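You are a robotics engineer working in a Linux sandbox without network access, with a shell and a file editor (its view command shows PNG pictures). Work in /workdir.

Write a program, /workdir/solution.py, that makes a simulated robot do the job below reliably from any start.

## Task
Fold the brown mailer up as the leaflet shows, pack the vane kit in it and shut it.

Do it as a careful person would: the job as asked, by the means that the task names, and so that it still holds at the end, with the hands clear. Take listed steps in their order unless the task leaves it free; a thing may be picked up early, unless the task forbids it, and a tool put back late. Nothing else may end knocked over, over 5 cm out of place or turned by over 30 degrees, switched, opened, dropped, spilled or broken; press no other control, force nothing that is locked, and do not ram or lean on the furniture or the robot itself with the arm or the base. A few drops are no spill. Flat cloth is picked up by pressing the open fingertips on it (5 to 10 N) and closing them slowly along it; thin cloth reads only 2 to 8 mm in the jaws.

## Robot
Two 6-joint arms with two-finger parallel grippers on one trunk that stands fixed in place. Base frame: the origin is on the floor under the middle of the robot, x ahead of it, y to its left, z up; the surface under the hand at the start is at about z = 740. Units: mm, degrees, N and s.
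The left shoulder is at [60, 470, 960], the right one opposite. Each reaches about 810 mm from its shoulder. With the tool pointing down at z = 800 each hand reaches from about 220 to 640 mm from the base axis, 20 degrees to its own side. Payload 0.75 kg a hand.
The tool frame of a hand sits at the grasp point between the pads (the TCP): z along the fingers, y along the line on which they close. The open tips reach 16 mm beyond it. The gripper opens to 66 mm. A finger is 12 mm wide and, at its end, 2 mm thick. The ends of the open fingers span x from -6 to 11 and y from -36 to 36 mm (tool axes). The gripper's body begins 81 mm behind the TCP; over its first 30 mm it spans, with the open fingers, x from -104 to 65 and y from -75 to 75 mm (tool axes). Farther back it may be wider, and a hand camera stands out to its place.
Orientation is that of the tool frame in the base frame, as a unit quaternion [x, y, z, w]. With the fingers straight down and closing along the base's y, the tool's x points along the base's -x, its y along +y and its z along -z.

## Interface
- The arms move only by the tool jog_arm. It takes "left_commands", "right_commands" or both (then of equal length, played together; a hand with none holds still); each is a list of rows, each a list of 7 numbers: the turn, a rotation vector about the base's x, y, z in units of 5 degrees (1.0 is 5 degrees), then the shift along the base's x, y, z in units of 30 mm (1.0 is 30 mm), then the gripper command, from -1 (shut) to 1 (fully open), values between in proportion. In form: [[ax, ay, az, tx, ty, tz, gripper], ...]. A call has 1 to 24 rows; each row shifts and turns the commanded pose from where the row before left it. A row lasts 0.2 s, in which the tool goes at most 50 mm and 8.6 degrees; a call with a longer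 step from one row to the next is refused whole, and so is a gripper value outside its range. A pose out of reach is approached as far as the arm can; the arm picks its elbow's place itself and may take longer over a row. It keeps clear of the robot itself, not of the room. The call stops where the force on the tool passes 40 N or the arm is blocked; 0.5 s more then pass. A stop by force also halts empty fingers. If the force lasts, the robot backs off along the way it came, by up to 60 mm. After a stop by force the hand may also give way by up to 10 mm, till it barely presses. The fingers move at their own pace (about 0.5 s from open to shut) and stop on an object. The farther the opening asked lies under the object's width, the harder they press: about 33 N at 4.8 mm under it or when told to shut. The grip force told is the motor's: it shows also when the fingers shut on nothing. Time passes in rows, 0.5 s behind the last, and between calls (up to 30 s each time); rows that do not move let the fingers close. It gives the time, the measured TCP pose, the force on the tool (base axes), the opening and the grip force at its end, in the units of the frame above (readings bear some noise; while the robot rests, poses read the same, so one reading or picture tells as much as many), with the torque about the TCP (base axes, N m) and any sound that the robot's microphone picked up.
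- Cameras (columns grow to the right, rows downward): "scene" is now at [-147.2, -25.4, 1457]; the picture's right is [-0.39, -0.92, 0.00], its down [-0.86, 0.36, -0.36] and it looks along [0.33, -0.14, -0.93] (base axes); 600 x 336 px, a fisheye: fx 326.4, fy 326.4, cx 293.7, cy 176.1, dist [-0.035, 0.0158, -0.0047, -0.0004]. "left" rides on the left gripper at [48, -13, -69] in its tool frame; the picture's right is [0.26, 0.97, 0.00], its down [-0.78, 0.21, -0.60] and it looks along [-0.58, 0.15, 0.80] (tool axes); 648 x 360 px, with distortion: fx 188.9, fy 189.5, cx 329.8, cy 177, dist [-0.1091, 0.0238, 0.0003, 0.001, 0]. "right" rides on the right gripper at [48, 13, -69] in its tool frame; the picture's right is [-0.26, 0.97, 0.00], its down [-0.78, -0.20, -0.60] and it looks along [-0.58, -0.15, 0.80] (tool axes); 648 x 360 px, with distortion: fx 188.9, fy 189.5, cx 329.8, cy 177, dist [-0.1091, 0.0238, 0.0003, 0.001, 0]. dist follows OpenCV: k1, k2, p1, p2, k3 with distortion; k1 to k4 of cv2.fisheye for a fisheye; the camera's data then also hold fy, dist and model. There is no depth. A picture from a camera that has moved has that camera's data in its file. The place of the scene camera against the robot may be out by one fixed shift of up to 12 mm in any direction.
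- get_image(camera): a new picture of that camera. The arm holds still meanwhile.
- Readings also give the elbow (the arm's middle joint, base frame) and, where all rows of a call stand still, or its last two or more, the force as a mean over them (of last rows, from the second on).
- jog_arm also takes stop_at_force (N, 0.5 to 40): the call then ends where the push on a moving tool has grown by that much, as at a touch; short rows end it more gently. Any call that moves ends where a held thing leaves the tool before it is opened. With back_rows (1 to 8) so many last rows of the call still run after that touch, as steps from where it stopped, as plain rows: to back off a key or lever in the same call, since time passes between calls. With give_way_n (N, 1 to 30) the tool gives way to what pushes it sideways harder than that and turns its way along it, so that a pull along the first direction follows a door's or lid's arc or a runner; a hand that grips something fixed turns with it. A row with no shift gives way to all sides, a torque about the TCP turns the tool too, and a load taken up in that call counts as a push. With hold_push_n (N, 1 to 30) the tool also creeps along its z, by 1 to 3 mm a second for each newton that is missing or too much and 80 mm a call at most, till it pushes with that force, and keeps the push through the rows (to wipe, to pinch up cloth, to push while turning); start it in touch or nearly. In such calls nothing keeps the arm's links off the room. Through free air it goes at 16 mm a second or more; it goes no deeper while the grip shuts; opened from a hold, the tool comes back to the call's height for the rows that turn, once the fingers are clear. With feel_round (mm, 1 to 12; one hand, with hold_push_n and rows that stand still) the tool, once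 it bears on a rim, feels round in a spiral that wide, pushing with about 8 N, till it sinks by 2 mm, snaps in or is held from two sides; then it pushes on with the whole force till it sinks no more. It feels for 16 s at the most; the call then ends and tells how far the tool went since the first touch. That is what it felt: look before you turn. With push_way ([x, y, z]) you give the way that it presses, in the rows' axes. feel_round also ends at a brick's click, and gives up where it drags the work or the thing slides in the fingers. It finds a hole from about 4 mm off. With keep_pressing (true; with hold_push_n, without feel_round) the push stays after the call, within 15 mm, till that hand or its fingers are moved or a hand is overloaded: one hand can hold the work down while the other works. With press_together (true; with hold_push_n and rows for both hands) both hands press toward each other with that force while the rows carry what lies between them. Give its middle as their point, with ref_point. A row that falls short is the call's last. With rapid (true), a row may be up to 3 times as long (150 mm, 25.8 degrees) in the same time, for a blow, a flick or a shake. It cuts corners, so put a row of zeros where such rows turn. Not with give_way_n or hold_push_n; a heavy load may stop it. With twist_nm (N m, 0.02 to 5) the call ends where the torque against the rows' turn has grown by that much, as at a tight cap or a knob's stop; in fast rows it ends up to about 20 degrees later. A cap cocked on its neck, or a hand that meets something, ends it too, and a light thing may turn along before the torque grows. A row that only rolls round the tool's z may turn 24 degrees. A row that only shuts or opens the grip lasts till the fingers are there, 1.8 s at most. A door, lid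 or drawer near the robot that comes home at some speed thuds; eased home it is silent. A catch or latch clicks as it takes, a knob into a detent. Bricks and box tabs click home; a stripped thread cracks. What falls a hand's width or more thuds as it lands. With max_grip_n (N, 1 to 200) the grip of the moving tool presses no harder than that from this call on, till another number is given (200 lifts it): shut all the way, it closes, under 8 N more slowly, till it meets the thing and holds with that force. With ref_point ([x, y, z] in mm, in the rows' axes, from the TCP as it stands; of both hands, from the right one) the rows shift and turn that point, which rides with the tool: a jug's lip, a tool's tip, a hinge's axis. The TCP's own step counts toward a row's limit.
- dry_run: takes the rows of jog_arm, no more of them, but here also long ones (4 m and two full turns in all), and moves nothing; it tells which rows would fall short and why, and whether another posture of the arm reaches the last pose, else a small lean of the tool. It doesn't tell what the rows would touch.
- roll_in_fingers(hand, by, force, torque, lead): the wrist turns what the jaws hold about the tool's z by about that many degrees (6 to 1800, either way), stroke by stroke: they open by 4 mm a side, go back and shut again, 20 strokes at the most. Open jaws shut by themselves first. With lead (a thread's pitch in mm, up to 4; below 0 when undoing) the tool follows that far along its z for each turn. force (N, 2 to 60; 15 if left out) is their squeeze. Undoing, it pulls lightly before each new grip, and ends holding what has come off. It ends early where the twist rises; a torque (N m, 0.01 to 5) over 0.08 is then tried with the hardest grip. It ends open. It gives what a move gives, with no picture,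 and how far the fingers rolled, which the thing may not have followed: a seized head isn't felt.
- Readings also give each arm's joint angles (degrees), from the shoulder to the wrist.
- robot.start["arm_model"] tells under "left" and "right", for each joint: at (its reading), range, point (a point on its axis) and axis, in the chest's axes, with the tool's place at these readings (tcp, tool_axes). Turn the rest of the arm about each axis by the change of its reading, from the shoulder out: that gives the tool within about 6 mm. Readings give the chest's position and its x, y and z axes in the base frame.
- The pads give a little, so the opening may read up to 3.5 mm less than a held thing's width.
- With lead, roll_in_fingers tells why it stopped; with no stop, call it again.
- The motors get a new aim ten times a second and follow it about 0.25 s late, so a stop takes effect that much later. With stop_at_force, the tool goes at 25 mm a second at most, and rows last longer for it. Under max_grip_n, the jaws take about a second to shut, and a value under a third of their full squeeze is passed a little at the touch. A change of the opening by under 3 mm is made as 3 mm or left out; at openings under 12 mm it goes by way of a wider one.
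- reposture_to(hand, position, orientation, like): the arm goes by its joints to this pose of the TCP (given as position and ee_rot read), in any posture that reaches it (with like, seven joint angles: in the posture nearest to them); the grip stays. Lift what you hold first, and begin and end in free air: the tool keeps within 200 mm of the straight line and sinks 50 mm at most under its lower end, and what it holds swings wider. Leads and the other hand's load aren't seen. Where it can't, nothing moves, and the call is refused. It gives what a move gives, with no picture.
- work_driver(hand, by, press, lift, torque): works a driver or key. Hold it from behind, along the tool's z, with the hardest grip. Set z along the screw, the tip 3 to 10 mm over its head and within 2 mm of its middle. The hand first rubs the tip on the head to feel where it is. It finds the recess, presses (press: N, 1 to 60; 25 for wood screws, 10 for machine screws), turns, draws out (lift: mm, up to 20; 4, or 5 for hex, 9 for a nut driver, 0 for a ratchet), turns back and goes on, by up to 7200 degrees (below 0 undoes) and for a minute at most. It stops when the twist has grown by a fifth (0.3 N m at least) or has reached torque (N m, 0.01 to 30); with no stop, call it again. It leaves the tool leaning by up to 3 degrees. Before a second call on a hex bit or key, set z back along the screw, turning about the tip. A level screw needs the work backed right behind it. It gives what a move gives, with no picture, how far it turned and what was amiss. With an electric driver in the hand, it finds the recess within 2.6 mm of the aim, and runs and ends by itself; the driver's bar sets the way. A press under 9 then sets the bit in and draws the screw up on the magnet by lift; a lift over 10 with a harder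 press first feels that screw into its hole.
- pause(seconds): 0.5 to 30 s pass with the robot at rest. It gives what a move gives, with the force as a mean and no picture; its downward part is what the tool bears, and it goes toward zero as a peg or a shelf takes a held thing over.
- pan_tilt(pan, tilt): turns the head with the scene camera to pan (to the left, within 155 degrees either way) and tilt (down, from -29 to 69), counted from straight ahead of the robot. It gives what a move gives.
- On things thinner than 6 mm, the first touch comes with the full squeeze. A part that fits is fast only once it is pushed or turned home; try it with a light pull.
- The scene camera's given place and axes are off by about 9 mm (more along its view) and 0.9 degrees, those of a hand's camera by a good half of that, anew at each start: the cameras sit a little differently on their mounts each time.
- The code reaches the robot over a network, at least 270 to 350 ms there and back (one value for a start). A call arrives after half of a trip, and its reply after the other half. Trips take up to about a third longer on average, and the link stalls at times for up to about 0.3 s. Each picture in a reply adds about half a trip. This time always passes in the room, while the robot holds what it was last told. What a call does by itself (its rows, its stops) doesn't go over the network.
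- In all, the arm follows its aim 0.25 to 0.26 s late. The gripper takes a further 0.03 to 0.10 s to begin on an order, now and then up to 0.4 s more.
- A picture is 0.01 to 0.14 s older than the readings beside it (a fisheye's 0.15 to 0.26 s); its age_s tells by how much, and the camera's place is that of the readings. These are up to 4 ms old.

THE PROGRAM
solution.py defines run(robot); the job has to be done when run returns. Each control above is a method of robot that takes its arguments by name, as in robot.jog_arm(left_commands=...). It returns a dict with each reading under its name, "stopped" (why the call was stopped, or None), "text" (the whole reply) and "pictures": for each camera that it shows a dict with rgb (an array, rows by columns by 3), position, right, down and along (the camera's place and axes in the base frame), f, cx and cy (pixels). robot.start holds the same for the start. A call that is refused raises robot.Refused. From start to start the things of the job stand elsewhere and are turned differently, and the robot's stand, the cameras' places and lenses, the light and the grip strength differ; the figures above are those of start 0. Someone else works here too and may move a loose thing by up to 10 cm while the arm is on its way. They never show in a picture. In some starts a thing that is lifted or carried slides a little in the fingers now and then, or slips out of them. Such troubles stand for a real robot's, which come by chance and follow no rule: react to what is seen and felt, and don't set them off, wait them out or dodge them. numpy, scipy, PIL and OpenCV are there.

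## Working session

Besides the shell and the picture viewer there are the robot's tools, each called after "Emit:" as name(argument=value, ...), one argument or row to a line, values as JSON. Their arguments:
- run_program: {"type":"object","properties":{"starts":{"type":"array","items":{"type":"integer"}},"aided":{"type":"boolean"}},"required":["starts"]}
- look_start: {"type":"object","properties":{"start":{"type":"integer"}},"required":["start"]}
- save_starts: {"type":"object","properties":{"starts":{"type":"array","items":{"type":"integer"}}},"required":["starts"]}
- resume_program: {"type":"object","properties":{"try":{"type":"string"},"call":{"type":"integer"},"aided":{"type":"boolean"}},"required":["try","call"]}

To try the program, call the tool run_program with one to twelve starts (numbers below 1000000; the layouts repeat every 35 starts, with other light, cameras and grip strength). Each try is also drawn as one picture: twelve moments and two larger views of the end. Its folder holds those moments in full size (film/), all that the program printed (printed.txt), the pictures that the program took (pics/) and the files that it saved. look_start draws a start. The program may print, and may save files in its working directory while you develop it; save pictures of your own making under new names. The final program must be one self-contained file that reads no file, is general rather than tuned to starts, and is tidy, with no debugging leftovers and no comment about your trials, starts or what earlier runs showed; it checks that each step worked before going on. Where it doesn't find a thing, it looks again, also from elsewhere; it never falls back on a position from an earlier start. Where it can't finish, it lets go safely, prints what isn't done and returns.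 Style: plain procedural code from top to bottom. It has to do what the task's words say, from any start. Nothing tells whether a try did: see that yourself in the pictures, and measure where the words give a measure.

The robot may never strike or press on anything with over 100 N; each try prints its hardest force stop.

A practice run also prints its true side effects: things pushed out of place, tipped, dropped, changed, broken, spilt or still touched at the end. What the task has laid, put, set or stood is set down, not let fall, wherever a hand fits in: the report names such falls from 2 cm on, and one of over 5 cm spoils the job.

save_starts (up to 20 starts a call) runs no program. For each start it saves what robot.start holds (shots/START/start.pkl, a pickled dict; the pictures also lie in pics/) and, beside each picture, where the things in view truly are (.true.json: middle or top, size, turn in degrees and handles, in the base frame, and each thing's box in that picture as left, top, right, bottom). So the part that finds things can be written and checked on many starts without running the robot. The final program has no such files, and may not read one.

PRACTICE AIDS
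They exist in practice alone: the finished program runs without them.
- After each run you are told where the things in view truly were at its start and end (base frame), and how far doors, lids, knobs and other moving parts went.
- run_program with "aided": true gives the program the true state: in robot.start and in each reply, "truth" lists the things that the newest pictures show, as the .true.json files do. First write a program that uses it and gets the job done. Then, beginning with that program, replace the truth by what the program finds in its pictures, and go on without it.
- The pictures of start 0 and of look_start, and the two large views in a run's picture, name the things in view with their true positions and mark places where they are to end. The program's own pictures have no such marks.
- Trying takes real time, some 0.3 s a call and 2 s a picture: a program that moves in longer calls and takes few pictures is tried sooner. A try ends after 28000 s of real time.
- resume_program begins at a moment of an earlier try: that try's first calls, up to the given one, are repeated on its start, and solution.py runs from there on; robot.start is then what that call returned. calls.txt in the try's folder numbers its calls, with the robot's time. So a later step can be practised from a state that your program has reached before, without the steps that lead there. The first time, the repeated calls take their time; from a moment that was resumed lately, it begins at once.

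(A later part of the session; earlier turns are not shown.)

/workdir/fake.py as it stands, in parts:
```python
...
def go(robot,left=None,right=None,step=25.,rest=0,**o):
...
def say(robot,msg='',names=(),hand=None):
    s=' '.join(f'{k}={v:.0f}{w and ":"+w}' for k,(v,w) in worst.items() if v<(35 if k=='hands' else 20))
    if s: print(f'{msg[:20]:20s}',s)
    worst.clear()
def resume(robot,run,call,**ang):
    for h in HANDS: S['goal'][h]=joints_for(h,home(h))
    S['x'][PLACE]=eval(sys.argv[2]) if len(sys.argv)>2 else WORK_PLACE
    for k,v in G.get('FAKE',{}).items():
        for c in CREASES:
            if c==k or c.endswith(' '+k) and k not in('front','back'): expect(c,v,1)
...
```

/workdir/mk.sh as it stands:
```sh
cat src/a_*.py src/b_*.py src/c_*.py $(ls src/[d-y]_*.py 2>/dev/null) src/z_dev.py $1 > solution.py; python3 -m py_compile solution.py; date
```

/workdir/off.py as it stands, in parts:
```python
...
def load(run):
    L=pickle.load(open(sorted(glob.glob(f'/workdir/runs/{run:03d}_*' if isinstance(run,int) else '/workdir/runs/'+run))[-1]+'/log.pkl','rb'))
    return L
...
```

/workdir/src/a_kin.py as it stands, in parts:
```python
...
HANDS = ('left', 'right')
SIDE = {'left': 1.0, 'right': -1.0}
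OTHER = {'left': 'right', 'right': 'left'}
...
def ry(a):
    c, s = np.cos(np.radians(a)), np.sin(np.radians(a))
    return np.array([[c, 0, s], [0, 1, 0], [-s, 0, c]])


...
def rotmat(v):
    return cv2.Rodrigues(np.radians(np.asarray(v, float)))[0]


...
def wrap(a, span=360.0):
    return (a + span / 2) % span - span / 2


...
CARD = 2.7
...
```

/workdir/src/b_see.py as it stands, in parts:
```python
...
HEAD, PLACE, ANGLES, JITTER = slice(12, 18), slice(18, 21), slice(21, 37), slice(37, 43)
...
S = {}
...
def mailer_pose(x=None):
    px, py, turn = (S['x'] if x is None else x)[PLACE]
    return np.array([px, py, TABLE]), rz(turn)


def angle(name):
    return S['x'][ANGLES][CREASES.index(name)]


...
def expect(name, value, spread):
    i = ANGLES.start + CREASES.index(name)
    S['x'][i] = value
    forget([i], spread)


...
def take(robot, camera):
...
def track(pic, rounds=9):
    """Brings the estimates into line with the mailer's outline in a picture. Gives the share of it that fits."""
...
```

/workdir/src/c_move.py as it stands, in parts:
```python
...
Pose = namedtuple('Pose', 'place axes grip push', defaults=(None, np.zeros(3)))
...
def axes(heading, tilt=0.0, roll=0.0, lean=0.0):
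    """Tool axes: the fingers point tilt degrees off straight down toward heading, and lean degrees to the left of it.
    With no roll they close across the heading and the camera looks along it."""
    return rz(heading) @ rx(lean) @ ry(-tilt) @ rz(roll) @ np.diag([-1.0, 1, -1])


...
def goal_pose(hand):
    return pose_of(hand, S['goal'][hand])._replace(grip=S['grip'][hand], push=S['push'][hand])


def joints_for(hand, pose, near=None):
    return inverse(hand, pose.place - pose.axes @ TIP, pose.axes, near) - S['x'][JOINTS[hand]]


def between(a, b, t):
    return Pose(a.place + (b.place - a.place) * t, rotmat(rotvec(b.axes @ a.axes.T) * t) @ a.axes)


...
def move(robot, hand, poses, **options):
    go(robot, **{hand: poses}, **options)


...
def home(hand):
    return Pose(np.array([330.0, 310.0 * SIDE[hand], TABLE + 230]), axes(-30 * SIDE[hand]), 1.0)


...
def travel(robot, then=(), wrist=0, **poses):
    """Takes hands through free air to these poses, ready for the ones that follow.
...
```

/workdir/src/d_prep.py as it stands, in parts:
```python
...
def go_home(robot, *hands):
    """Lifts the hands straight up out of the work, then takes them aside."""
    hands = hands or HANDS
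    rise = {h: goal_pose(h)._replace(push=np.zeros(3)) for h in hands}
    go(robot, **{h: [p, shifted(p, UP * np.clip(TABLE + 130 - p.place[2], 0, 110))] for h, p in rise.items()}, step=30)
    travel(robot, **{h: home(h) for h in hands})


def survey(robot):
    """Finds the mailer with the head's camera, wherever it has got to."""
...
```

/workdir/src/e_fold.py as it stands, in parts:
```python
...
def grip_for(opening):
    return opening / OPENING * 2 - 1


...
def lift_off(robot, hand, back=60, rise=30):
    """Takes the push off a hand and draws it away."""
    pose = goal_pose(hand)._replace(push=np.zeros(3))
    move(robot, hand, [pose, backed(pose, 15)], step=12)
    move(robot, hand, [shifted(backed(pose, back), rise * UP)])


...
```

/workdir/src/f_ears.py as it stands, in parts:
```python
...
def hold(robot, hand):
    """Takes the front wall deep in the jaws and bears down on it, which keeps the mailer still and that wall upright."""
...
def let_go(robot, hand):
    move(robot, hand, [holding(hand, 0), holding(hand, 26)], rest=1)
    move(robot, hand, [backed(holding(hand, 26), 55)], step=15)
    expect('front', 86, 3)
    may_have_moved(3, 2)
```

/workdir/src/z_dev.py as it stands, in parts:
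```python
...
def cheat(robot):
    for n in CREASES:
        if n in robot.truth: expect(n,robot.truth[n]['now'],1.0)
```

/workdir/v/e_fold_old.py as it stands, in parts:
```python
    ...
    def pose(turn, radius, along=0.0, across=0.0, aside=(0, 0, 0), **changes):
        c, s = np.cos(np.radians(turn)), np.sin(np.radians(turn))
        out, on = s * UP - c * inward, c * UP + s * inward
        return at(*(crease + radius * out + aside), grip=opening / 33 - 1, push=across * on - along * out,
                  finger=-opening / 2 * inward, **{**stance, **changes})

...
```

```bash
cd /workdir && cut -c1-200 runs/055_start9/printed.txt | head -70; cat fake.py; cat clear.py
```

```text
0.9121338912133892 [ 351.8   -3.3 -144.1] 0.0017412991959300152
0.9519650655021834 [ 352.6   -4.  -144. ] -0.001075036078617031
[139] level -1.6 [740.  742.8]  M352,-3,-143,0 tip[ 55.2 -77.1   1.3] lag[ 0.2  0.4 -0.5] F[-0.8, -0.5, 24.9]
[140] shut 61.2 8.5  M352,-3,-143,0 tip[ 55.  -75.4   1.2] lag[-0.   2.1 -0.6] F[-2.0, -5.0, 26.2]
[141] up 54.2 0.0 front=0 back=-0 M352,-3,-143,0 tip[ 54.7 -76.3  10.3] lag[-0.3  5.7 -0.9] F[1.3, 5.5, 18.4]
[142] shut 0.0 54.2 front=0 back=-0 M352,-3,-143,0 tip[-60.4 -91.8  10.3] lag[-0.4 -0.3  0.1] F[-2.7, 1.0, 2.4]
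[145] off 0.0 front=0 back=0 M353,-6,-143,0 tip[-60.6 -90.7  10.3] lag[-0.6  0.8  0.1] F[-2.1, 1.0, 1.3]
0.9256198347107438 [ 353.3   -4.6 -143.4] 2.194333996707144
0.956140350877193 [ 353.    -5.5 -143.4] 1.4019670246039178
[156] level -2.0 [740.5 743.5]  M353,-6,-143,0 tip[ 55.2 -76.9   1.8] lag[0.2 0.6 0.3] F[-1.1, -3.9, 23.5]
[157] shut 59.5 9.9  M352,-5,-143,0 tip[ 55.2 -76.4   1.8] lag[0.2 1.1 0.3] F[-0.5, 1.0, 29.2]
[158] up 58.4 9.3 front=21 back=-0 M352,-6,-143,0 tip[ 54.9 -76.3  11.9] lag[-0.1  2.   1. ] F[0.5, 8.1, 15.9]
[159] shut 14.3 54.2 front=21 back=0 M354,-9,-144,0 tip[-59.8 -88.9  14.7] lag[0.2 2.7 4.5] F[-4.6, 4.9, 7.9]
[162] off 13.6 front=22 back=0 M355,-10,-143,0 tip[-59.7 -87.3  15.2] lag[0.3 4.2 5. ] F[-3.5, 3.0, 9.4]
[163] shut 2.8 front=58 back=0 M355,-11,-143,0 tip[-59.4 -71.5  37.5] lag[ 0.6 -0.2  0.8] F[-3.3, 1.7, 2.5]
0.951048951048951
[167] carried [ 324.5  -10.8 -113.8] front=58 back=1 M329,-15,-113,1 tip[-58.5 -68.2  40.1] lag[2.2 2.2 3.4] F[2.0, -2.8, -2.8]
[170] held front=58 back=1 M328,-14,-113,1 tip[53.3 69.7  7.1] lag[-1.7 -0.3  2.4] F[-7.5, -9.1, 21.5]
[172] up front=43 back=75 M366,-28,-114,75 tip[-63.4  54.4 140.1] lag[-3.4 -0.6 -1.4] F[-3.4, 5.2, 6.7]
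[178] down front=60 back=38 M325,-15,-114,0 tip[-59.9 -71.1  38.3] lag[0.1 0.2 1.7] F[0.2, 0.5, 5.2]
0.9005524861878453
[180] carried [379.   -3.7 -90.7] 37.57625007428386 front=58 back=38 M378,-6,-91,1 tip[-61.1 -73.2  40.5] lag[ 1.6 -0.1  3.9] F[-1.3, 1.9, 2.6]
[181] upright 2.4 front=88 back=38 M378,-4,-90,0 tip[-61.6 -54.6  43.4] lag[-1.6 -2.1 -2. ] F[-2.5, 1.1, 10.0]
[182] 2.4 front=122 back=38 M378,-4,-90,0 tip[-61.5 -28.7  37.1] lag[-1.5  2.8 -0.6] F[0.7, 1.7, 16.4]
[183] 3.8 13.7 front=131 back=38 M378,-4,-90,0 tip[-61.5 -24.5  31. ] lag[-1.5  1.1 -3. ] F[-0.4, 0.6, 17.6]
[184] 5.6 14.6 front=138 back=38 M378,-4,-90,0 tip[-61.5 -21.2  27.1] lag[-1.5 -1.  -2.3] F[-1.3, 1.3, 20.8]
[185] 7.3 14.7 front=143 back=38 M378,-4,-90,0 tip[-61.6 -19.   24.4] lag[-1.6 -3.4  0.2] F[-6.2, 4.8, 26.7]
[185] insist [  0.    0.  -17.5] 7.3 front=143 back=38 M378,-4,-90,0 tip[-61.6 -19.   24.4] lag[-1.6 -3.4  0.2] F[-6.2, 4.8, 26.7]
[185] insist [  0.    0.  -17.5] 7.3 front=143 back=38 M378,-4,-90,0 tip[-61.6 -19.   24.4] lag[-1.6 -3.4  0.2] F[-6.2, 4.8, 26.7]
[186] held front=147 back=38 M378,-4,-90,0 tip[-61.4 -16.8  22.2] lag[-1.4 -1.2 -1.9] F[0.1, 0.4, 23.3]
[187] back front=91 back=37 M377,-6,-90,1 tip[-60.5 -51.2  41.8] lag[-0.5 -0.2 -1.5] F[3.3, -2.6, -2.8]
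[188] open front=87 back=37 M377,-6,-90,0 tip[-60.2 -52.6  42.1] lag[-0.2 -0.1 -1.3] F[2.7, -1.3, -3.6]
[196] [377.6  -4.7 -90.7] 87 37 0 front=87 back=37 lid=0 M377,-6,-90,0
0.9098360655737705
[200] round back=37 right back ear=0 right wing=0 lid=0 M377,-6,-90,0 tip[75.7 89.9 27.1] lag[-0.3 -0.1 -0.8] F[-5.9, -1.9, 1.5]
[201] shut 3.8 back=41 right back ear=0 right wing=2 lid=4 M382,-2,-91,0 tip[72.6 91.1 30.4] lag[-3.4  1.1  2.5] F[-0.3, -1.3, 9.4]
[203] upright 1.8 back=88 right back ear=0 right wing=1 lid=1 M377,-6,-90,0 tip[76.2 55.1 45.4] lag[0.2 2.6 0.1] F[4.1, 1.3, 11.1]
[204] 2.1 back=124 right back ear=0 right wing=1 lid=0 M377,-5,-89,0 tip[75.9 29.2 37.5] lag[-0.1 -1.2 -2. ] F[0.8, 1.7, 14.2]
[205] 4.2 15.7 back=133 right back ear=-0 right wing=-3 lid=-2 M377,-5,-89,0 tip[76.2 23.7 32.7] lag[ 0.2 -0.4 -2.7] F[1.2, 2.1, 16.0]
[206] 5.6 15.0 back=137 right back ear=-3 right wing=-5 lid=-5 M377,-5,-89,0 tip[76.4 21.1 30.1] lag[ 0.4  2.7 -0.3] F[4.8, 3.3, 17.1]
[207] 6.3 14.7 back=140 right back ear=-8 right wing=-7 lid=-6 M377,-5,-89,0 tip[76.5 19.2 28.3] lag[0.5 5.9 3.7] F[5.9, 1.8, 21.8]
[208] insist [  0.    0.  -19.2] 7.0 back=143 right back ear=-13 right wing=-9 lid=-8 M377,-6,-89,0 tip[76.8 17.6 26.8] lag[0.8 4.3 2.2] F[5.5, 3.6, 21.8]
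[209] insist [  0.    0.  -20.2] 7.3 back=144 right back ear=-16 right wing=-10 lid=-9 M376,-6,-89,0 tip[76.7 16.8 26.1] lag[0.7 3.5 1.5] F[6.0, 5.7, 23.0]
[210] held back=145 right back ear=-22 right wing=-10 lid=-9 M376,-6,-89,0 tip[76.9 16.3 25.5] lag[0.9 3.  0.9] F[3.3, 0.4, 28.8]
[211] back back=91 right back ear=-7 right wing=-1 lid=-1 M379,-5,-91,2 tip[76.5 50.4 46.5] lag[ 0.5 -0.6  1.1] F[-3.4, -1.5, 1.7]
[212] open back=85 right back ear=-7 right wing=-1 lid=-1 M379,-5,-91,0 tip[76.4 51.2 45.3] lag[ 0.4 -1.3 -0.1] F[-4.4, -1.0, 1.6]
[220] [379.9  -4.7 -91.9] 87 86 -1 front=87 back=85 lid=-1 M378,-5,-91,0
0.9303482587064676 [379.3  -4.5 -91.9] 86.19704452179923
[225] hold 1.8 front=90 M376,-4,-91,0 tip[-35.9 -53.6  28.4] lag[ 0.1 -1.1 -1. ] F[-1.7, 1.6, 10.1]
0.8453038674033149 [381.1  -4.4 -91.6] 85.31271648753446 -7.0764088786142745
[229] 39.5 back=84 right back ear=23 M376,-5,-92,0 tip[114.4  60.2   9. ] lag[ 2.5  1.4 -5. ] F[6.0, 0.8, -2.7]
[230] 39.9 back=84 right back ear=93 M376,-5,-92,0 tip[90.4 46.6 16.9] lag[ 2.5  1.1 -5.1] F[3.4, 1.1, -3.5]
[231] 24.1 back=76 right back ear=128 M378,-3,-90,1 tip[74.6 50.9 23.7] lag[ 3.5  2.3 -1.3] F[-4.1, -4.5, 2.3]
[232] 3.8 back=89 right back ear=172 M379,-3,-90,0 tip[70.4 54.4 24.1] lag[ 4.1  3.  -0.9] F[-4.1, -7.0, 3.6]
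[232] pinched 3.8 back=89 right back ear=172 M379,-3,-90,0 tip[70.4 54.4 24.1] lag[ 4.1  3.  -0.9] F[-4.1, -7.0, 3.6]
[234] done back=83 right back ear=91 M379,-3,-90,0 tip[137.2  45.7  52.6] lag[ 0.1  0.2 -3.8] F[2.8, 2.7, -3.6]
0.8984375 [382.4  -4.6 -91.1] 89.4722832530183 -9.315789251573634
[238] 39.9 front=91 right front ear=32 M379,-3,-90,0 tip[119.1 -60.7  14.1] lag[ 0.3 -0.7  0.1] F[-3.4, -1.1, 2.3]
[239] 40.2 front=91 right front ear=94 M379,-3,-90,0 tip[ 89.  -44.   22.7] lag[1.1 1.5 0.7] F[-1.8, -3.4, 1.8]
[240] 24.1 front=91 right front ear=138 M379,-3,-90,0 tip[ 73.  -48.2  24.7] lag[ 1.8  0.3 -0.3] F[-1.9, -3.6, 0.9]
[241] 3.8 front=91 right front ear=172 M381,-1,-89,0 tip[ 71.1 -48.4  24.9] lag[ 4.8  2.9 -0.1] F[-2.8, -12.4, 9.3]
[241] pinched 3.8 front=91 right front ear=172 M381,-1,-89,0 tip[ 71.1 -48.4  24.9] lag[ 4.8  2.9 -0.1] F[-2.8, -12.4, 9.3]
[243] done front=91 right front ear=91 M381,-2,-89,0 tip[130.7 -45.7  63.9] lag[ 0.4 -0.2 -0.5] F[2.2, 2.7, -3.6]
[249] [383.   -1.6 -89.7] 87 83 -10 -10 91 91 front=87 back=83 left front ear=-10 left back ear=-10 right front ear=91 right back ear=91 M381,-2,-89,0
0.9298245614035088 [383.1  -2.8 -90. ] 86.72969823502567
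[254] hold 1.8 front=90 M380,-4,-89,0 tip[ 36.6 -54.   29.1] lag[ 0.6 -1.5 -0.2] F[-1.3, 0.7, 8.5]
0.867816091954023 [382.5  -3.9 -90.2] 83.02654240336925 -9.910126432785113
[258] 39.5 back=84 left back ear=28 M380,-4,-89,0 tip[-114.3   58.5    9.1] lag[-2.3 -0.3 -4.9] F[6.2, -2.0, -4.0]
[259] 39.9 back=84 left back ear=91 M380,-4,-89,0 tip[-90.1  45.4  17.3] lag[-2.2 -0.1 -4.7] F[3.8, -1.3, -3.7]
[260] 24.1 back=80 left back ear=125 M381,-5,-90,0 tip[-74.6  49.3  24.1] lag[-3.5  0.7 -0.9] F[-4.0, 4.8, 2.6]
"""python3 fake.py eN.py [x0]: plays main() on a perfect robot, and lists the tightest spots between say() marks."""
import sys,glob
from clear import *
import clear
G=clear.__dict__
for f in sorted(glob.glob('/workdir/src/[d-y]_*.py')): exec(open(f).read(),G)
exec(open(sys.argv[1]).read(),G)
globals().update({k:v for k,v in G.items() if k not in globals()})
worst={}
def note(k,v,what=''):
    if v<worst.get(k,(1e9,))[0]: worst[k]=(v,what)
def inspect(moving):
    C={h:cloud(goal_pose(h),S['grip'][h]) for h in HANDS}
    M=mailer_cloud(dict(zip(CREASES,S['x'][ANGLES])),4.)
    M={n:v for n,v in M.items() if v[:,2].max()>746}
    g=gaps({k:v[::2] for k,v in C['left'].items()},C['right'],40) if np.linalg.norm(goal_pose('left').place-goal_pose('right').place)<350 else []
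    if g: note('hands',g[0][0],g[0][1]+'/'+g[0][2])
    for h in moving:
        q=S['goal'][h]; p,_=forward(h,q)
        note(h[0]+'.joint',min(175-abs(q[3]),175-abs(q[5]),126-q[4],q[4]+105,3*(70-q[1]),2*(q[2]-2)),str(q.round().astype(int)))
        note(h[0]+'.sing',abs(q[4])*1.5)
        for k,v in C[h].items():
            note(h[0]+'.chest',chest(v)+15,k)
            if k not in('tip','finger'): note(h[0]+'.table',v[:,2].min()-742+5,k)
        g=gaps({k:v[::2] for k,v in C[h].items() if k not in('tip','finger')},M,20)
        if g: note(h[0]+'.box',g[0][0]+5,g[0][1]+'/'+g[0][2])
def go(robot,left=None,right=None,step=25.,rest=0,**o):
    paths={h:[goal_pose(h)]+list(p) for h,p in zip(HANDS,(left,right)) if p}
    for i in range(1,max(len(p) for p in paths.values())):
        legs={h:(p[min(i,len(p))-1],p[min(i,len(p)-1)]) for h,p in paths.items()}
        n=1+int(max(max(np.linalg.norm(b.place-a.place)/20,np.linalg.norm(rotvec(b.axes@a.axes.T))/8) for a,b in legs.values()))
        for t in np.arange(1,n+1)/n:
            for h,(a,b) in legs.items():
                want=between(a,b,t); S['goal'][h]=joints_for(h,want,S['goal'][h]); S['push'][h]=b.push
                if np.linalg.norm(goal_pose(h).place-want.place)>1: note(h[0]+'.reach',-1)
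                if b.grip is not None: S['grip'][h]=b.grip if a.grip is None else a.grip+(b.grip-a.grip)*t
            inspect(paths)
    S['reply']=dict(S['reply'])
    for h in paths: S['reply'][h+'_ft_force']=-S['push'][h]*1.8; S['reply'][h+'_gripper_width']=max(33*(1+S['grip'][h]),G.get('WIDTH',0))
def reposture(robot,hand,q):
    a=S['goal'][hand].copy(); print('   reposture',hand,q.round())
    for t in np.linspace(0,1,12): S['goal'][hand]=a+(q-a)*t; inspect([hand])
    worst.pop(hand[0]+'.sing',None)
def say(robot,msg='',names=(),hand=None):
    s=' '.join(f'{k}={v:.0f}{w and ":"+w}' for k,(v,w) in worst.items() if v<(35 if k=='hands' else 20))
    if s: print(f'{msg[:20]:20s}',s)
    worst.clear()
def resume(robot,run,call,**ang):
    for h in HANDS: S['goal'][h]=joints_for(h,home(h))
    S['x'][PLACE]=eval(sys.argv[2]) if len(sys.argv)>2 else WORK_PLACE
    for k,v in G.get('FAKE',{}).items():
        for c in CREASES:
            if c==k or c.endswith(' '+k) and k not in('front','back'): expect(c,v,1)
nop=lambda *a,**k: 1.0
class R:
    truth={}; n=0
    def __getattr__(s,n): return lambda **k: S['reply']
G.update(find_mount=nop,go=go,reposture=reposture,say=say,resume=resume,take=nop,track=nop,survey=nop,cheat=nop,insist=nop,settle=nop,square_up=nop,measure=nop,joints=lambda h:S['goal'][h],print=lambda *a:0)
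G['main'](R()); say(None,'end')
for f in ('a_kin','b_see','c_move'): exec(open(f'/workdir/src/{f}.py').read())
from scipy.spatial import cKDTree
import pickle
np.set_printoptions(precision=0,suppress=True,linewidth=170)
def boot():
    class R: start=pickle.load(open('/workdir/shots/9/start.pkl','rb'))
    globals()['reposture']=lambda r,h,q: rest_where_it_is(h)
    start_state(R); S['x'][PLACE]=[320,0,-90]
def loft(a,b,step=4.):
    # a,b: (x0,x1,y0,y1,z)
    a,b=np.array(a,float),np.array(b,float); P=[]
    n=int(abs(a[4]-b[4])/step)+2
    for i,t in enumerate(np.linspace(0,1,n)):
        x0,x1,y0,y1,z=a+(b-a)*t
        X,Y=np.meshgrid(np.linspace(x0,x1,int(abs(x1-x0)/step)+2),np.linspace(y0,y1,int(abs(y1-y0)/step)+2))
        m=np.ones(X.shape,bool)
        if 0<i<n-1: m[1:-1,1:-1]=False
        P.append(np.c_[X[m],Y[m],np.full(m.sum(),z)])
    return np.concatenate(P)
def box(x0,x1,y0,y1,z0,z1,step=6): return loft((x0,x1,y0,y1,z0),(x0,x1,y0,y1,z1),step)
BODY={'rail':box(-35,35,-75,75,-81,-115),'motor':box(-30,30,-35,35,-115,-215),'cam':box(35,66,-28,28,-66,-105),'d405':box(-104,-35,-23,23,-95,-150)}
_c={}
def parts(w):
    w=round(w)
    if w not in _c:
        h=w/2; f=np.r_[loft((-1.8,8.4,h,h+2,16),(-23,21,h+4,h+28,-48),3),loft((-23,21,h+4,h+28,-48),(-30,30,h,h+30,-81))]
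        f=np.r_[f,f*[1,-1,1]]
        _c[w]=dict(tip=f[f[:,2]>-5],finger=f[f[:,2]<=-5],**BODY)
    return _c[w]
def cloud(pose,grip):
    w=33*(1+grip); return {k:(v-TIP)@pose.axes.T+pose.place for k,v in parts(w).items()}
def mailer_cloud(ang,step=3.):
    a=np.zeros(16)
    for k,v in ang.items():
        for i,c in enumerate(CREASES):
            if c==k or c.endswith(' '+k) and k not in('front','back'): a[i]=v
    fr=panel_frames(a,S['lying']); o,M=mailer_pose(); out={}
    for n,(_,_,_,ol) in PANELS.items():
        if n not in _c:
            ol=np.array(ol,np.float32); lo,hi=ol.min(0),ol.max(0)
            G=np.stack(np.meshgrid(np.linspace(lo[0],hi[0],int((hi[0]-lo[0])/step)+2),np.linspace(lo[1],hi[1],int((hi[1]-lo[1])/step)+2)),-1).reshape(-1,2)
            _c[n]=np.array([[*g,1.35] for g in G if cv2.pointPolygonTest(ol,(float(g[0]),float(g[1])),True)>-0.5])
        R,t=fr[n]; out[n]=(_c[n]@R.T+t)@M.T+o
    return out
def gaps(A,B,lim=10):
    r=[]
    for n,b in B.items():
        T=cKDTree(b)
        for k,a in A.items():
            d=T.query(a,distance_upper_bound=lim)[0].min()
            if d<lim: r.append((round(d),k,n))
    return sorted(r)
def chest(v): return (v[:,0]-np.clip(195-(v[:,2]-850)*0.3,165,195)).min()
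def okq(hand,pose):
    q=joints_for(hand,pose); p,_=forward(hand,q)
    return not(np.linalg.norm(p+pose.axes@TIP-pose.place)>1 or q[1]>64 or q[2]<20 or abs(q[3])>160 or abs(q[5])>160 or q[4]<12 or q[4]>120)
def search(hand,cands,grip,angs,others=(),top=6,skip=()):
    T=cKDTree(np.concatenate([v for a in angs for n,v in mailer_cloud(a).items() if n not in skip and v[:,2].max()>748]+[v for o in others for v in cloud(*o).values()]))
    r=[]
    for c in cands:
        pose=at(*c)
        if not okq(hand,pose): continue
        C=cloud(pose,grip); v=np.concatenate([x[::3] for k,x in C.items() if k!='tip'])
        r.append((round(min(T.query(np.r_[v,C['tip'][::3]],distance_upper_bound=30)[0].min(),chest(v)-5,v[:,2].min()-735,30)),c))
    r.sort(key=lambda t:-t[0])
    for d,c in r[:top]: print(d,c,joints_for(hand,at(*c)))
def check(tag,hand,pose,grip,angs=(),other=None,lim=8):
    q=joints_for(hand,pose); C=cloud(pose,grip); s=''
    p,_=forward(hand,q)
    if np.linalg.norm(p+pose.axes@TIP-pose.place)>1 or q[1]>68 or q[2]<8 or abs(q[3])>165 or abs(q[5])>165 or q[4]<12 or q[4]>120: s+=' JOINTS!'
    for k,v in C.items():
        if k!='tip' and v[:,2].min()<745: s+=f' {k}-table {v[:,2].min()-740:.0f}'
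        if chest(v)<8: s+=f' {k}-chest{chest(v):.0f}'
    for a in ([angs] if isinstance(angs,dict) else angs):
        s+=' '+' '.join(f'{k}/{n}:{d}' for d,k,n in gaps({k:v for k,v in C.items() if k!='tip'},mailer_cloud(a),lim)[:4])
    if other: s+=' | '+' '.join(f'{k}/{n}:{d}' for d,k,n in gaps(C,cloud(*other),20)[:3])
    print(tag,q,s)
def draw(items,ang,out=None):
    o,M=mailer_pose(); views=[]
    for ax in ((0,1,2,1),(0,2,1,-1),(1,2,0,1)):
        im=np.full((400,500,3),255,np.uint8); P=[];Cc=[]
        for v in mailer_cloud(ang).values(): P.append(v);Cc+=[(190,140,80)]*len(v)
        for i,(pose,grip) in enumerate(items):
            for k,v in cloud(pose,grip).items(): P.append(v);Cc+=[[(40,40,40),(40,40,160)][i%2] if k not in('cam','d405') else (0,150,0)]*len(v)
        P=(np.concatenate(P)-o)@M
        for j in np.argsort(P[:,ax[2]]*ax[3]):
            u,v=int(250+P[j,ax[0]]),int((250 if ax[1]==1 else 350)-P[j,ax[1]])
            if 0<=u<499 and 0<=v<399: im[v:v+2,u:u+2]=Cc[j]
        views.append(im)
    return np.hstack(views)
boot()
```

View /workdir/runs/055_start9/film.png

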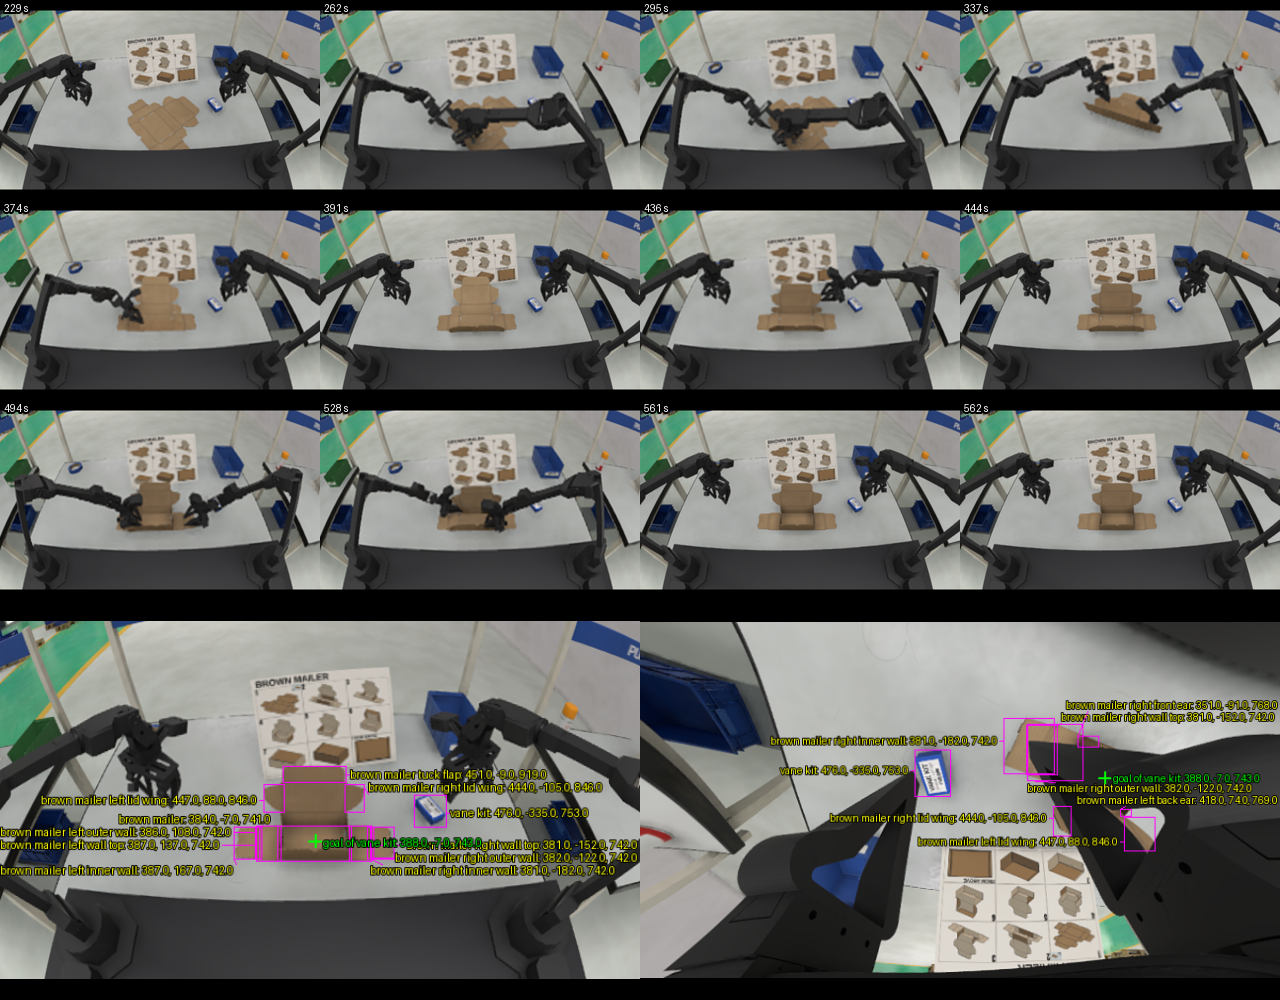

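```bash
cd /workdir && cat > src/g_sides.py <<'EOF'


# ---------------------------------------------------------------- the side walls

# outer wall, top and inner wall; the leading fingertip's place along the inner wall and off it; lean, opening, tilt
ROLL = ((15, 6, 5, 35, 15, 45, 0, 5), (32, 10, 9, 34, 7, 45, 0, 10), (52, 14, 12, 32, 3, 45, 0, 18),
        (72, 18, 16, 31, 3, 45, 20, 25), (88, 26, 20, 31, 2, 45, 44, 25), (90, 38, 32, 33, 1.5, 38, 48, 25),
        (90, 48, 42, 34, 1.5, 30, 48, 25), (90, 65, 55, 35, 1.5, 18, 42, 25), (90, 85, 65, 36, 1.5, 7, 29, 25),
        (90, 90, 90, 36, 1.5, 0, 9.5, 25))


def side_pose(hand, x, z, lean, opening, tilt):
    """A hand that closes across its side wall, with its leading fingertip at this place."""
    origin, frame = mailer_pose()
    s = -SIDE[hand]
    turn = ry(s * lean)
    place = [s * x, tilt / 5, z] + turn @ [s * opening / 2, 0, 0]
    return Pose(origin + frame @ place, frame @ turn @ axes(90, tilt), grip_for(opening) if opening > 12 else -1.0)


def roll_way(hand):
    """One finger takes the side up and over the ears while the other comes to lie outside; then the jaws pinch it home."""
    way = []
    for outer, top, inner, along, off, *rest in ROLL:
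        turns = np.radians(np.cumsum([outer, top, inner, -90]))
        x, z = [88.3, CARD / 2] + np.array([np.cos(turns), np.sin(turns)]) @ [53, 6.9, along, off]
        way.append(side_pose(hand, x, z, *rest))
    return way


def heeled(hand, pose, degrees):
    """The pose of a hand that holds the mailer, when that is tipped over the base's edge on this hand's side."""
    origin, frame = mailer_pose()
    pivot = origin + frame @ [-SIDE[hand] * 88.3, 0, 0]
    turn = rotmat(-SIDE[hand] * degrees * frame[:, 1])
    return Pose(pivot + turn @ (pose.place - pivot), turn @ pose.axes, pose.grip)


def roll_side(robot, hand):
    holder = OTHER[hand]
    names = [f'{hand} {part}' for part in ('outer', 'top', 'inner')]
    W = names + [f'{hand} front ear', f'{hand} back ear', 'front', 'back']
    travel(robot, then=roll_way(hand), **{hand: side_pose(hand, 235, 70, 45, 0, 0)})
    print(track(take(robot, hand)), S['x'][PLACE])
    level, way = goal_pose(holder), roll_way(hand)
    go(robot, **{holder: [heeled(holder, level, d) for d in (0, 5, 10)],
                 hand: [side_pose(hand, 235, z, 45, 0, 0) for z in (50, 30, 13)]}, step=10)
    take(robot, hand)
    say(robot, 'heeled', W, hand=hand)
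    move(robot, hand, [side_pose(hand, 184, 13, 45, 0, 0)], step=10)
    say(robot, 'under', W, hand=hand)
    move(robot, hand, way[:1], step=8)
    go(robot, **{holder: [heeled(holder, level, 5), level], hand: [way[0], way[1]]}, step=8)
    say(robot, 'level', W, hand=hand)
    for p in way[2:]:
        move(robot, hand, [p], step=6)
        say(robot, f"{S['reply'][hand + '_gripper_width']} {S['reply'].get('sound')}", W, hand=hand)
    print(S['reply']['text'])
    for name in names:
        expect(name, 90, 2)
    move(robot, hand, [way[-1]._replace(grip=grip_for(30))], rest=2)
    say(robot, 'open', W, hand=hand)
    lift_off(robot, hand, 60, 0)
    say(robot, 'off', W, hand=hand)
EOF
cat > e19.py <<'EOF'
WIDTH=2.5
FAKE={'front':88,'back':85,'front ear':93,'back ear':93}
SIDES=[f'{h} {w}' for h in HANDS for w in ('outer','top','inner')]
def look(robot,names):
    go_home(robot); take(robot,'scene'); cheat(robot); survey(robot); say(robot,f"{S['x'][PLACE]} ",names)
def main(robot):
    resume(robot,"055_start9",280)
    look(robot,['front','back','left back ear','right back ear'])
    hold(robot,'right')
    roll_side(robot,'left')
    let_go(robot,'right'); look(robot,['front','back']+SIDES)
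    if angle('left inner')<70: return
    hold(robot,'left')
    roll_side(robot,'right')
    let_go(robot,'left'); look(robot,['front','back']+SIDES)
EOF
python3 fake.py e19.py; sh mk.sh e19.py; grep -n "hold\b\|sound\|click" runs/055_start9/calls.txt | head -3
```

```text
   reposture left [ -31.   -6.  111.  109.  -46. -136.]
48.0 None            l.sing=15
48.0 None            l.sing=5
42.0 None            l.sing=15
29.0 None            l.box=17:d405/tuck
2.5 None             l.box=17:d405/tuck
open                 l.box=17:d405/tuck
off                  l.box=17:d405/tuck hands=30:rail/d405
   reposture left [-31.  -6. 111.   0.  75.  -1.]
[378.   0. -90.]     hands=30:rail/d405
   reposture right [  31.   -6.  111. -109.  -46.  136.]
48.0 None            r.sing=15
48.0 None            r.sing=5
42.0 None            r.sing=15
29.0 None            r.box=17:d405/tuck
2.5 None             r.box=17:d405/tuck
open                 r.box=17:d405/tuck
off                  r.box=17:d405/tuck hands=30:d405/rail
   reposture right [ 31.  -6. 111.   0.  75.   1.]
[378.   0. -90.]     hands=30:d405/rail
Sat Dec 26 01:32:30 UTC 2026
```

```bash
cd /workdir && cat > /tmp/j.py <<'EOF'
import sys; sys.path.insert(0,'/workdir')
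from clear import *
import clear,glob
G=clear.__dict__
for f in sorted(glob.glob('/workdir/src/[d-y]_*.py')): exec(open(f).read(),G)
S['x'][PLACE]=[380,0,-90]
def sp(hand,x,z,lean,opening,tilt):
    origin, frame = mailer_pose(); s=-SIDE[hand]; turn=ry(s*lean); t=tilt*K
    place=[s*x,Y0,z]+turn@[s*opening/2,0,0]
    return Pose(origin+frame@place, frame@turn@axes(90,t,RO), G['grip_for'](opening))
G['side_pose']=sp
for K,RO,Y0 in ((1,0,5),(0.4,180,0),(0.0,180,-10),(1.6,0,10)):
    way=[sp('left',235,13,45,0,0)]+G['roll_way']('left')
    for flip in (1,-1):
        q=joints_for('left',way[0]); q=np.r_[q[:3], wrap(q[3:] * [1, flip, 1] + np.array([90, 0, 90]) * (1 - flip))]; out=[q]
        for a,b in zip(way,way[1:]):
            for t in (.25,.5,.75,1): q=joints_for('left',between(a,b,t),q)
            out.append(q)
        print(K,RO,flip,' '.join(str(o[3:].round().astype(int)).replace('  ',' ') for o in out[::2]+out[-1:]))
EOF
python3 /tmp/j.py
```

```text
1 0 1 [-79 44 55] [-98 33 57] [-150  20  92] [-166  10 107] [-322  17 267] [-325  39 276] [-325  39 276]
1 0 -1 [ 101 -44 -125] [ 82 -33 -123] [ 30 -20 -88] [ 14 -10 -73] [-142 -17  87] [-145 -39  96] [-145 -39  96]
0.4 180 1 [ -81  44 -123] [ -86  37 -133] [ -94  27 -136] [ -76  19 -157] [ -8  28 -225] [ 11  47 -241] [ 11  47 -241]
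0.4 180 -1 [ 99 -44 57] [ 94 -37 47] [ 86 -27 44] [104 -19 23] [172 -28 -45] [191 -47 -61] [191 -47 -61]
0.0 180 1 [ -83  44 -121] [ -81  40 -137] [ -76  37 -151] [ -63  31 -168] [ -20  39 -213] [  0  56 -231] [  0  56 -231]
0.0 180 -1 [ 97 -44 59] [ 99 -40 43] [104 -37 29] [117 -31 12] [160 -39 -33] [180 -56 -51] [180 -56 -51]
1.6 0 1 [-78 45 54] [-114  30  70] [-199  31 133] [-219  26 153] [-272  27 214] [-296  40 245] [-296  40 245]
1.6 0 -1 [ 102 -45 -126] [ 66 -30 -110] [-19 -31 -47] [-39 -26 -27] [-92 -27 34] [-116 -40  65] [-116 -40  65]
```

```bash
cd /workdir && python3 - <<'EOF'
s=open('src/g_sides.py').read()
a=s.index('ROLL = '); b=s.index('def side_pose')
s=s[:a]+'''ROLL = ((15, 6, 5, 35, 15, 45, 0, 8), (32, 10, 9, 34, 7, 45, 0, 18), (52, 14, 12, 32, 3, 45, 0, 30),
        (72, 18, 16, 31, 3, 45, 20, 38), (88, 26, 20, 31, 2, 45, 44, 38), (90, 38, 32, 33, 1.5, 38, 48, 38),
        (90, 48, 42, 34, 1.5, 30, 48, 38), (90, 65, 55, 35, 1.5, 18, 42, 38), (90, 85, 65, 36, 1.5, 7, 29, 38),
        (90, 90, 90, 36, 1.5, 0, 9.5, 38))


'''+s[b:]
s=s.replace('tilt / 5, z]','tilt / 3, z]')
open('src/g_sides.py','w').write(s)
EOF
python3 fake.py e19.py; sh mk.sh e19.py
```

```text
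   reposture left [ -31.   -6.  111.  109.  -46. -136.]
2.5 None             l.box=19:cam/front
open                 l.box=18:cam/left outer
off                  l.box=18:cam/left outer hands=30:rail/d405
   reposture left [-31.  -6. 111.   0.  75.  -1.]
[378.   0. -90.]     hands=30:rail/d405
   reposture right [  31.   -6.  111. -109.  -46.  136.]
2.5 None             r.box=19:cam/front
open                 r.box=18:cam/right outer
off                  r.box=18:cam/right outer hands=30:d405/rail
   reposture right [ 31.  -6. 111.   0.  75.   1.]
[378.   0. -90.]     hands=30:d405/rail
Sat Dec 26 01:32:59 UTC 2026
```

Emit:
resume_program(
  try="055_start9",
  call=280,
  aided=true,
)

```text
start 9: the program ran to its end; ended at 605 s after 24 calls; force stops 0; side effects: vk box front is still touched; vk box left side is still touched; vk box left inner is still touched; picture: runs/056_start9/film.png
truly, at the start (base frame, mm): brown mailer middle [349.0, 27.0, 741.0], turned -67.0 degrees; vane kit middle [481.0, -197.0, 753.0], turned -141.0 degrees; brown mailer inside top [352.0, 29.0, 743.0], turned -67.0 degrees; brown mailer right front ear middle [319.0, -102.0, 741.0], turned to -0.0 degrees (shut 90.0, open 0.0); brown mailer left outer wall middle [304.0, 133.0, 741.0], turned to -0.0 degrees (shut 90.0, open 0.0); brown mailer left wall top middle [292.0, 160.0, 741.0], turned to 0.0 degrees (shut 90.0, open 0.0); brown mailer left back ear middle [378.0, 156.0, 741.0], turned to 0.0 degrees (shut 90.0, open 0.0); brown mailer left inner wall middle [281.0, 187.0, 741.0], turned to 0.0 degrees (shut 90.0, open 0.0); brown mailer right wall top middle [405.0, -106.0, 741.0], turned to 0.0 degrees (shut 90.0, open 0.0); brown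 mailer right inner wall middle [416.0, -133.0, 741.0], turned to 0.0 degrees (shut 90.0, open 0.0); brown mailer right outer wall middle [393.0, -79.0, 741.0], turned to -0.0 degrees (shut 90.0, open 0.0); brown mailer left front ear middle [235.0, 96.0, 741.0], turned to -0.0 degrees (shut 90.0, open 0.0); brown mailer back wall middle [422.0, 58.0, 741.0], turned to -0.0 degrees (shut 90.0, open 0.0); brown mailer front wall middle [276.0, -4.0, 741.0], turned to 0.0 degrees (shut 90.0, open 0.0); brown mailer left lid wing middle [456.0, 177.0, 741.0], turned to 0.0 degrees (shut 90.0, open 0.0); brown mailer right back ear middle [462.0, -42.0, 741.0], turned to 0.0 degrees (shut 90.0, open 0.0)
truly, at the end (base frame, mm): brown mailer middle [386.0, -7.0, 742.0], turned -92.0 degrees; vane kit middle [476.0, -335.0, 753.0], turned -155.0 degrees; brown mailer inside top [390.0, -8.0, 743.0], turned -92.0 degrees; brown mailer left inner wall middle [389.0, 61.0, 772.0], turned to 58.1 degrees (shut 90.0, open 0.0); brown mailer left outer wall middle [389.0, 81.0, 768.0], turned to 89.7 degrees (shut 90.0, open 0.0); brown mailer left wall top middle [389.0, 78.0, 794.0], turned to 91.3 degrees (shut 90.0, open 0.0); brown mailer left back ear middle [422.0, 75.0, 769.0], turned to 92.5 degrees (shut 90.0, open 0.0); brown mailer left front ear middle [360.0, 76.0, 766.0], turned to 95.2 degrees (shut 90.0, open 0.0); brown mailer front wall middle [334.0, -6.0, 768.0], turned to 90.4 degrees (shut 90.0, open 0.0); brown mailer right front ear middle [354.0, -91.0, 766.0], turned to 90.6 degrees (shut 90.0, open 0.0); brown mailer left lid wing middle [453.0, 86.0, 846.0], turned to -0.9 degrees (shut 90.0, open 0.0); brown mailer back wall middle [441.0, -9.0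, 768.0], turned to 84.2 degrees (shut 90.0, open 0.0); brown mailer right back ear middle [416.0, -93.0, 769.0], turned to 91.5 degrees (shut 90.0, open 0.0); brown mailer right outer wall middle [382.0, -122.0, 742.0], turned to 1.0 degrees (shut 90.0, open 0.0); brown mailer lid middle [449.0, -10.0, 845.0], turned to 0.3 degrees (shut 90.0, open 0.0); brown mailer right lid wing middle [446.0, -106.0, 846.0], turned to -0.3 degrees (shut 90.0, open 0.0)
truly, parts that move: brown mailer right front ear turns from 90 (shut) to 0 (open) degrees: -0 at the start, -24 to 172 on the way, 90.6 at the end; brown mailer left outer wall turns from 90 (shut) to 0 (open) degrees: -0 at the start, -0 to 90.9 on the way, 89.7 at the end; brown mailer left wall top turns from 90 (shut) to 0 (open) degrees: 0 at the start, -0.2 to 91.3 on the way, 91.3 at the end; brown mailer left back ear turns from 90 (shut) to 0 (open) degrees: 0 at the start, -24.3 to 172 on the way, 92.5 at the end; brown mailer left inner wall turns from 90 (shut) to 0 (open) degrees: 0 at the start, 0 to 58.3 on the way, 58.1 at the end; brown mailer right wall top turns from 90 (shut) to 0 (open) degrees: 0 at the start, -0.1 to 0 on the way, -0.1 at the end; brown mailer right inner wall turns from 90 (shut) to 0 (open) degrees: 0 at the start, 0 to 0.1 on the way, 0.1 at the end; brown mailer right outer wall turns from 90 (shut) to 0 (open) degrees: -0 at the start, -0 to 8.8 on the way, 1 at the end
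[284] [386.1  -5.5 -91.4]  front=88 right back ear=92 M384,-6,-91,0
0.919831223628692 [386.   -6.6 -91.9] 86.03532616377123
[289] hold 1.8 front=90 M385,-5,-91,0 tip[ 35.  -52.2  30.1] lag[-1.   0.3  0.7] F[-1.5, 1.3, 8.4]
0.9558232931726908 [385.1  -4.9 -91.2]
[294] heeled left outer=0 left top=-0 left inner=0 left front ear=96 left back ear=97 front=90 back=84 M383,-7,-90,9 tip[-235.9    1.3   14. ] lag[-0.9  1.3  1. ] F[-3.3, 2.1, 2.2]
[295] under left outer=0 left top=-0 left inner=0 left front ear=96 left back ear=97 front=90 back=84 M383,-8,-91,9 tip[-186.6    3.1   13.5] lag[-2.6  3.1  0.5] F[-2.2, 2.5, 2.4]
[297] level left outer=30 left top=10 left inner=9 left front ear=96 left back ear=97 front=91 back=84 M384,-7,-91,0 tip[-169.3    8.6   52.2] lag[-4.1  2.6 -3.9] F[3.5, -0.3, -2.6]
[298] 0.0 None left outer=51 left top=15 left inner=8 left front ear=96 left back ear=97 front=91 back=84 M384,-7,-91,0 tip[-136.4   11.8   75.3] lag[-3.   1.8 -4.7] F[2.1, -0.2, -3.4]
[299] 19.9 None left outer=78 left top=12 left inner=6 left front ear=96 left back ear=97 front=91 back=84 M385,-7,-91,0 tip[-109.4   14.1   80.7] lag[-3.4  1.4 -1.5] F[-1.0, 3.2, 1.4]
[300] 43.4 None left outer=91 left top=28 left inner=12 left front ear=101 left back ear=97 front=90 back=84 M385,-7,-91,0 tip[-87.   15.2  68.3] lag[-4.2  2.6 -0.5] F[-2.6, 5.4, 3.0]
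[301] 46.5 None left outer=91 left top=58 left inner=11 left front ear=102 left back ear=97 front=90 back=84 M385,-7,-91,0 tip[-75.4  15.8  58.4] lag[-3.   3.2  0.7] F[-1.5, 5.8, 3.1]
[302] 46.5 None left outer=91 left top=76 left inner=11 left front ear=102 left back ear=97 front=90 back=84 M385,-7,-91,0 tip[-71.9  16.1  51. ] lag[-2.   3.5  2.5] F[-1.3, 2.6, 3.4]
[303] 41.6 None left outer=91 left top=90 left inner=24 left front ear=102 left back ear=97 front=90 back=84 M385,-7,-91,0 tip[-71.6  16.8  39. ] lag[-0.7  4.1  4.5] F[-0.3, 3.4, 4.2]
TROUBLE stopped in row 3 (left hand): the held thing left the tool; the commanded pose is now the measured one
```

```bash
cd /workdir && tail -5 runs/056_start9/calls.txt | cut -c1-400; ls runs/056_start9/film runs/056_start9/pics | tail -30; python3 - <<'EOF'
import pickle
L=pickle.load(open('/workdir/runs/056_start9/log.pkl','rb'))
print(L[-1][2]['text']); print([k for k in L[-1][2] if k not in('S','after')])
EOF
```

```text
300 598.4 s jog_arm
301 599.9 s jog_arm
302 601.2 s jog_arm
303 602.8 s jog_arm
304 604.9 s jog_arm
runs/056_start9/film:
00_229s.png
01_262s.png
02_295s.png
03_312s.png
04_357s.png
05_399s.png
06_449s.png
07_500s.png
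08_556s.png
09_562s.png
10_566s.png
11_605s.png

runs/056_start9/pics:
335_scene.json
335_scene.png
338_scene.json
338_scene.png
339_scene.json
339_scene.png
341_right.json
341_right.png
347_left.json
347_left.png
349_left.json
349_left.png
time_s: 604.9
left_position: [394.1, 61.9, 781.1]
left_ee_rot: [0.023, 0.942, -0.07, 0.327]
left_ft_force: [-0.3, 0.3, -0.7]
left_torque: [-0.11, 0.07, -0.05]
left_gripper_width: 28.0
left_gripper_force: 2.4
left_joint angles: [60.8, 38.3, 0.0, 99.5, 113.7, -30.4, -66.3]
left_elbow: [174.2, 267.0, 1158.1]
right_position: [323.9, -47.7, 778.5]
right_ee_rot: [0.686, -0.66, -0.204, -0.23]
right_ft_force: [-0.6, -1.9, 1.6]
right_torque: [0.05, -0.13, -0.18]
right_gripper_width: 1.8
right_gripper_force: 33.0
right_joint angles: [49.7, 33.7, 0.0, 108.2, 69.0, 22.7, -104.4]
right_elbow: [199.9, -305.2, 1177.1]
left joints allow a turn about the tool's z of: [110.0, -240.0]
chest position: [-0.0, -0.2, 959.9]
chest axes: [[1.0, 0.0, 0.0], [0.0, 1.0, 0.0], [0.0, 0.0, 1.0]]
head pan, tilt: [-0.1, 50.0]
stopped in row 3 (left hand): the held thing left the tool; the commanded pose is now the measured one
['stopped', 'text', 'time_s', 'left_position', 'left_ee_rot', 'left_ft_force', 'left_torque', 'left_gripper_width', 'left_gripper_force', 'left_joint angles', 'left_elbow', 'right_position', 'right_ee_rot', 'right_ft_force', 'right_torque', 'right_gripper_width', 'right_gripper_force', 'right_joint angles', 'right_elbow', "left joints allow a turn about the tool's z of", 'chest position', 'chest axes', 'head pan, tilt', 'stopped in row 3 (left hand)', 'truth', 'pictures', 'tag', 'n']
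```

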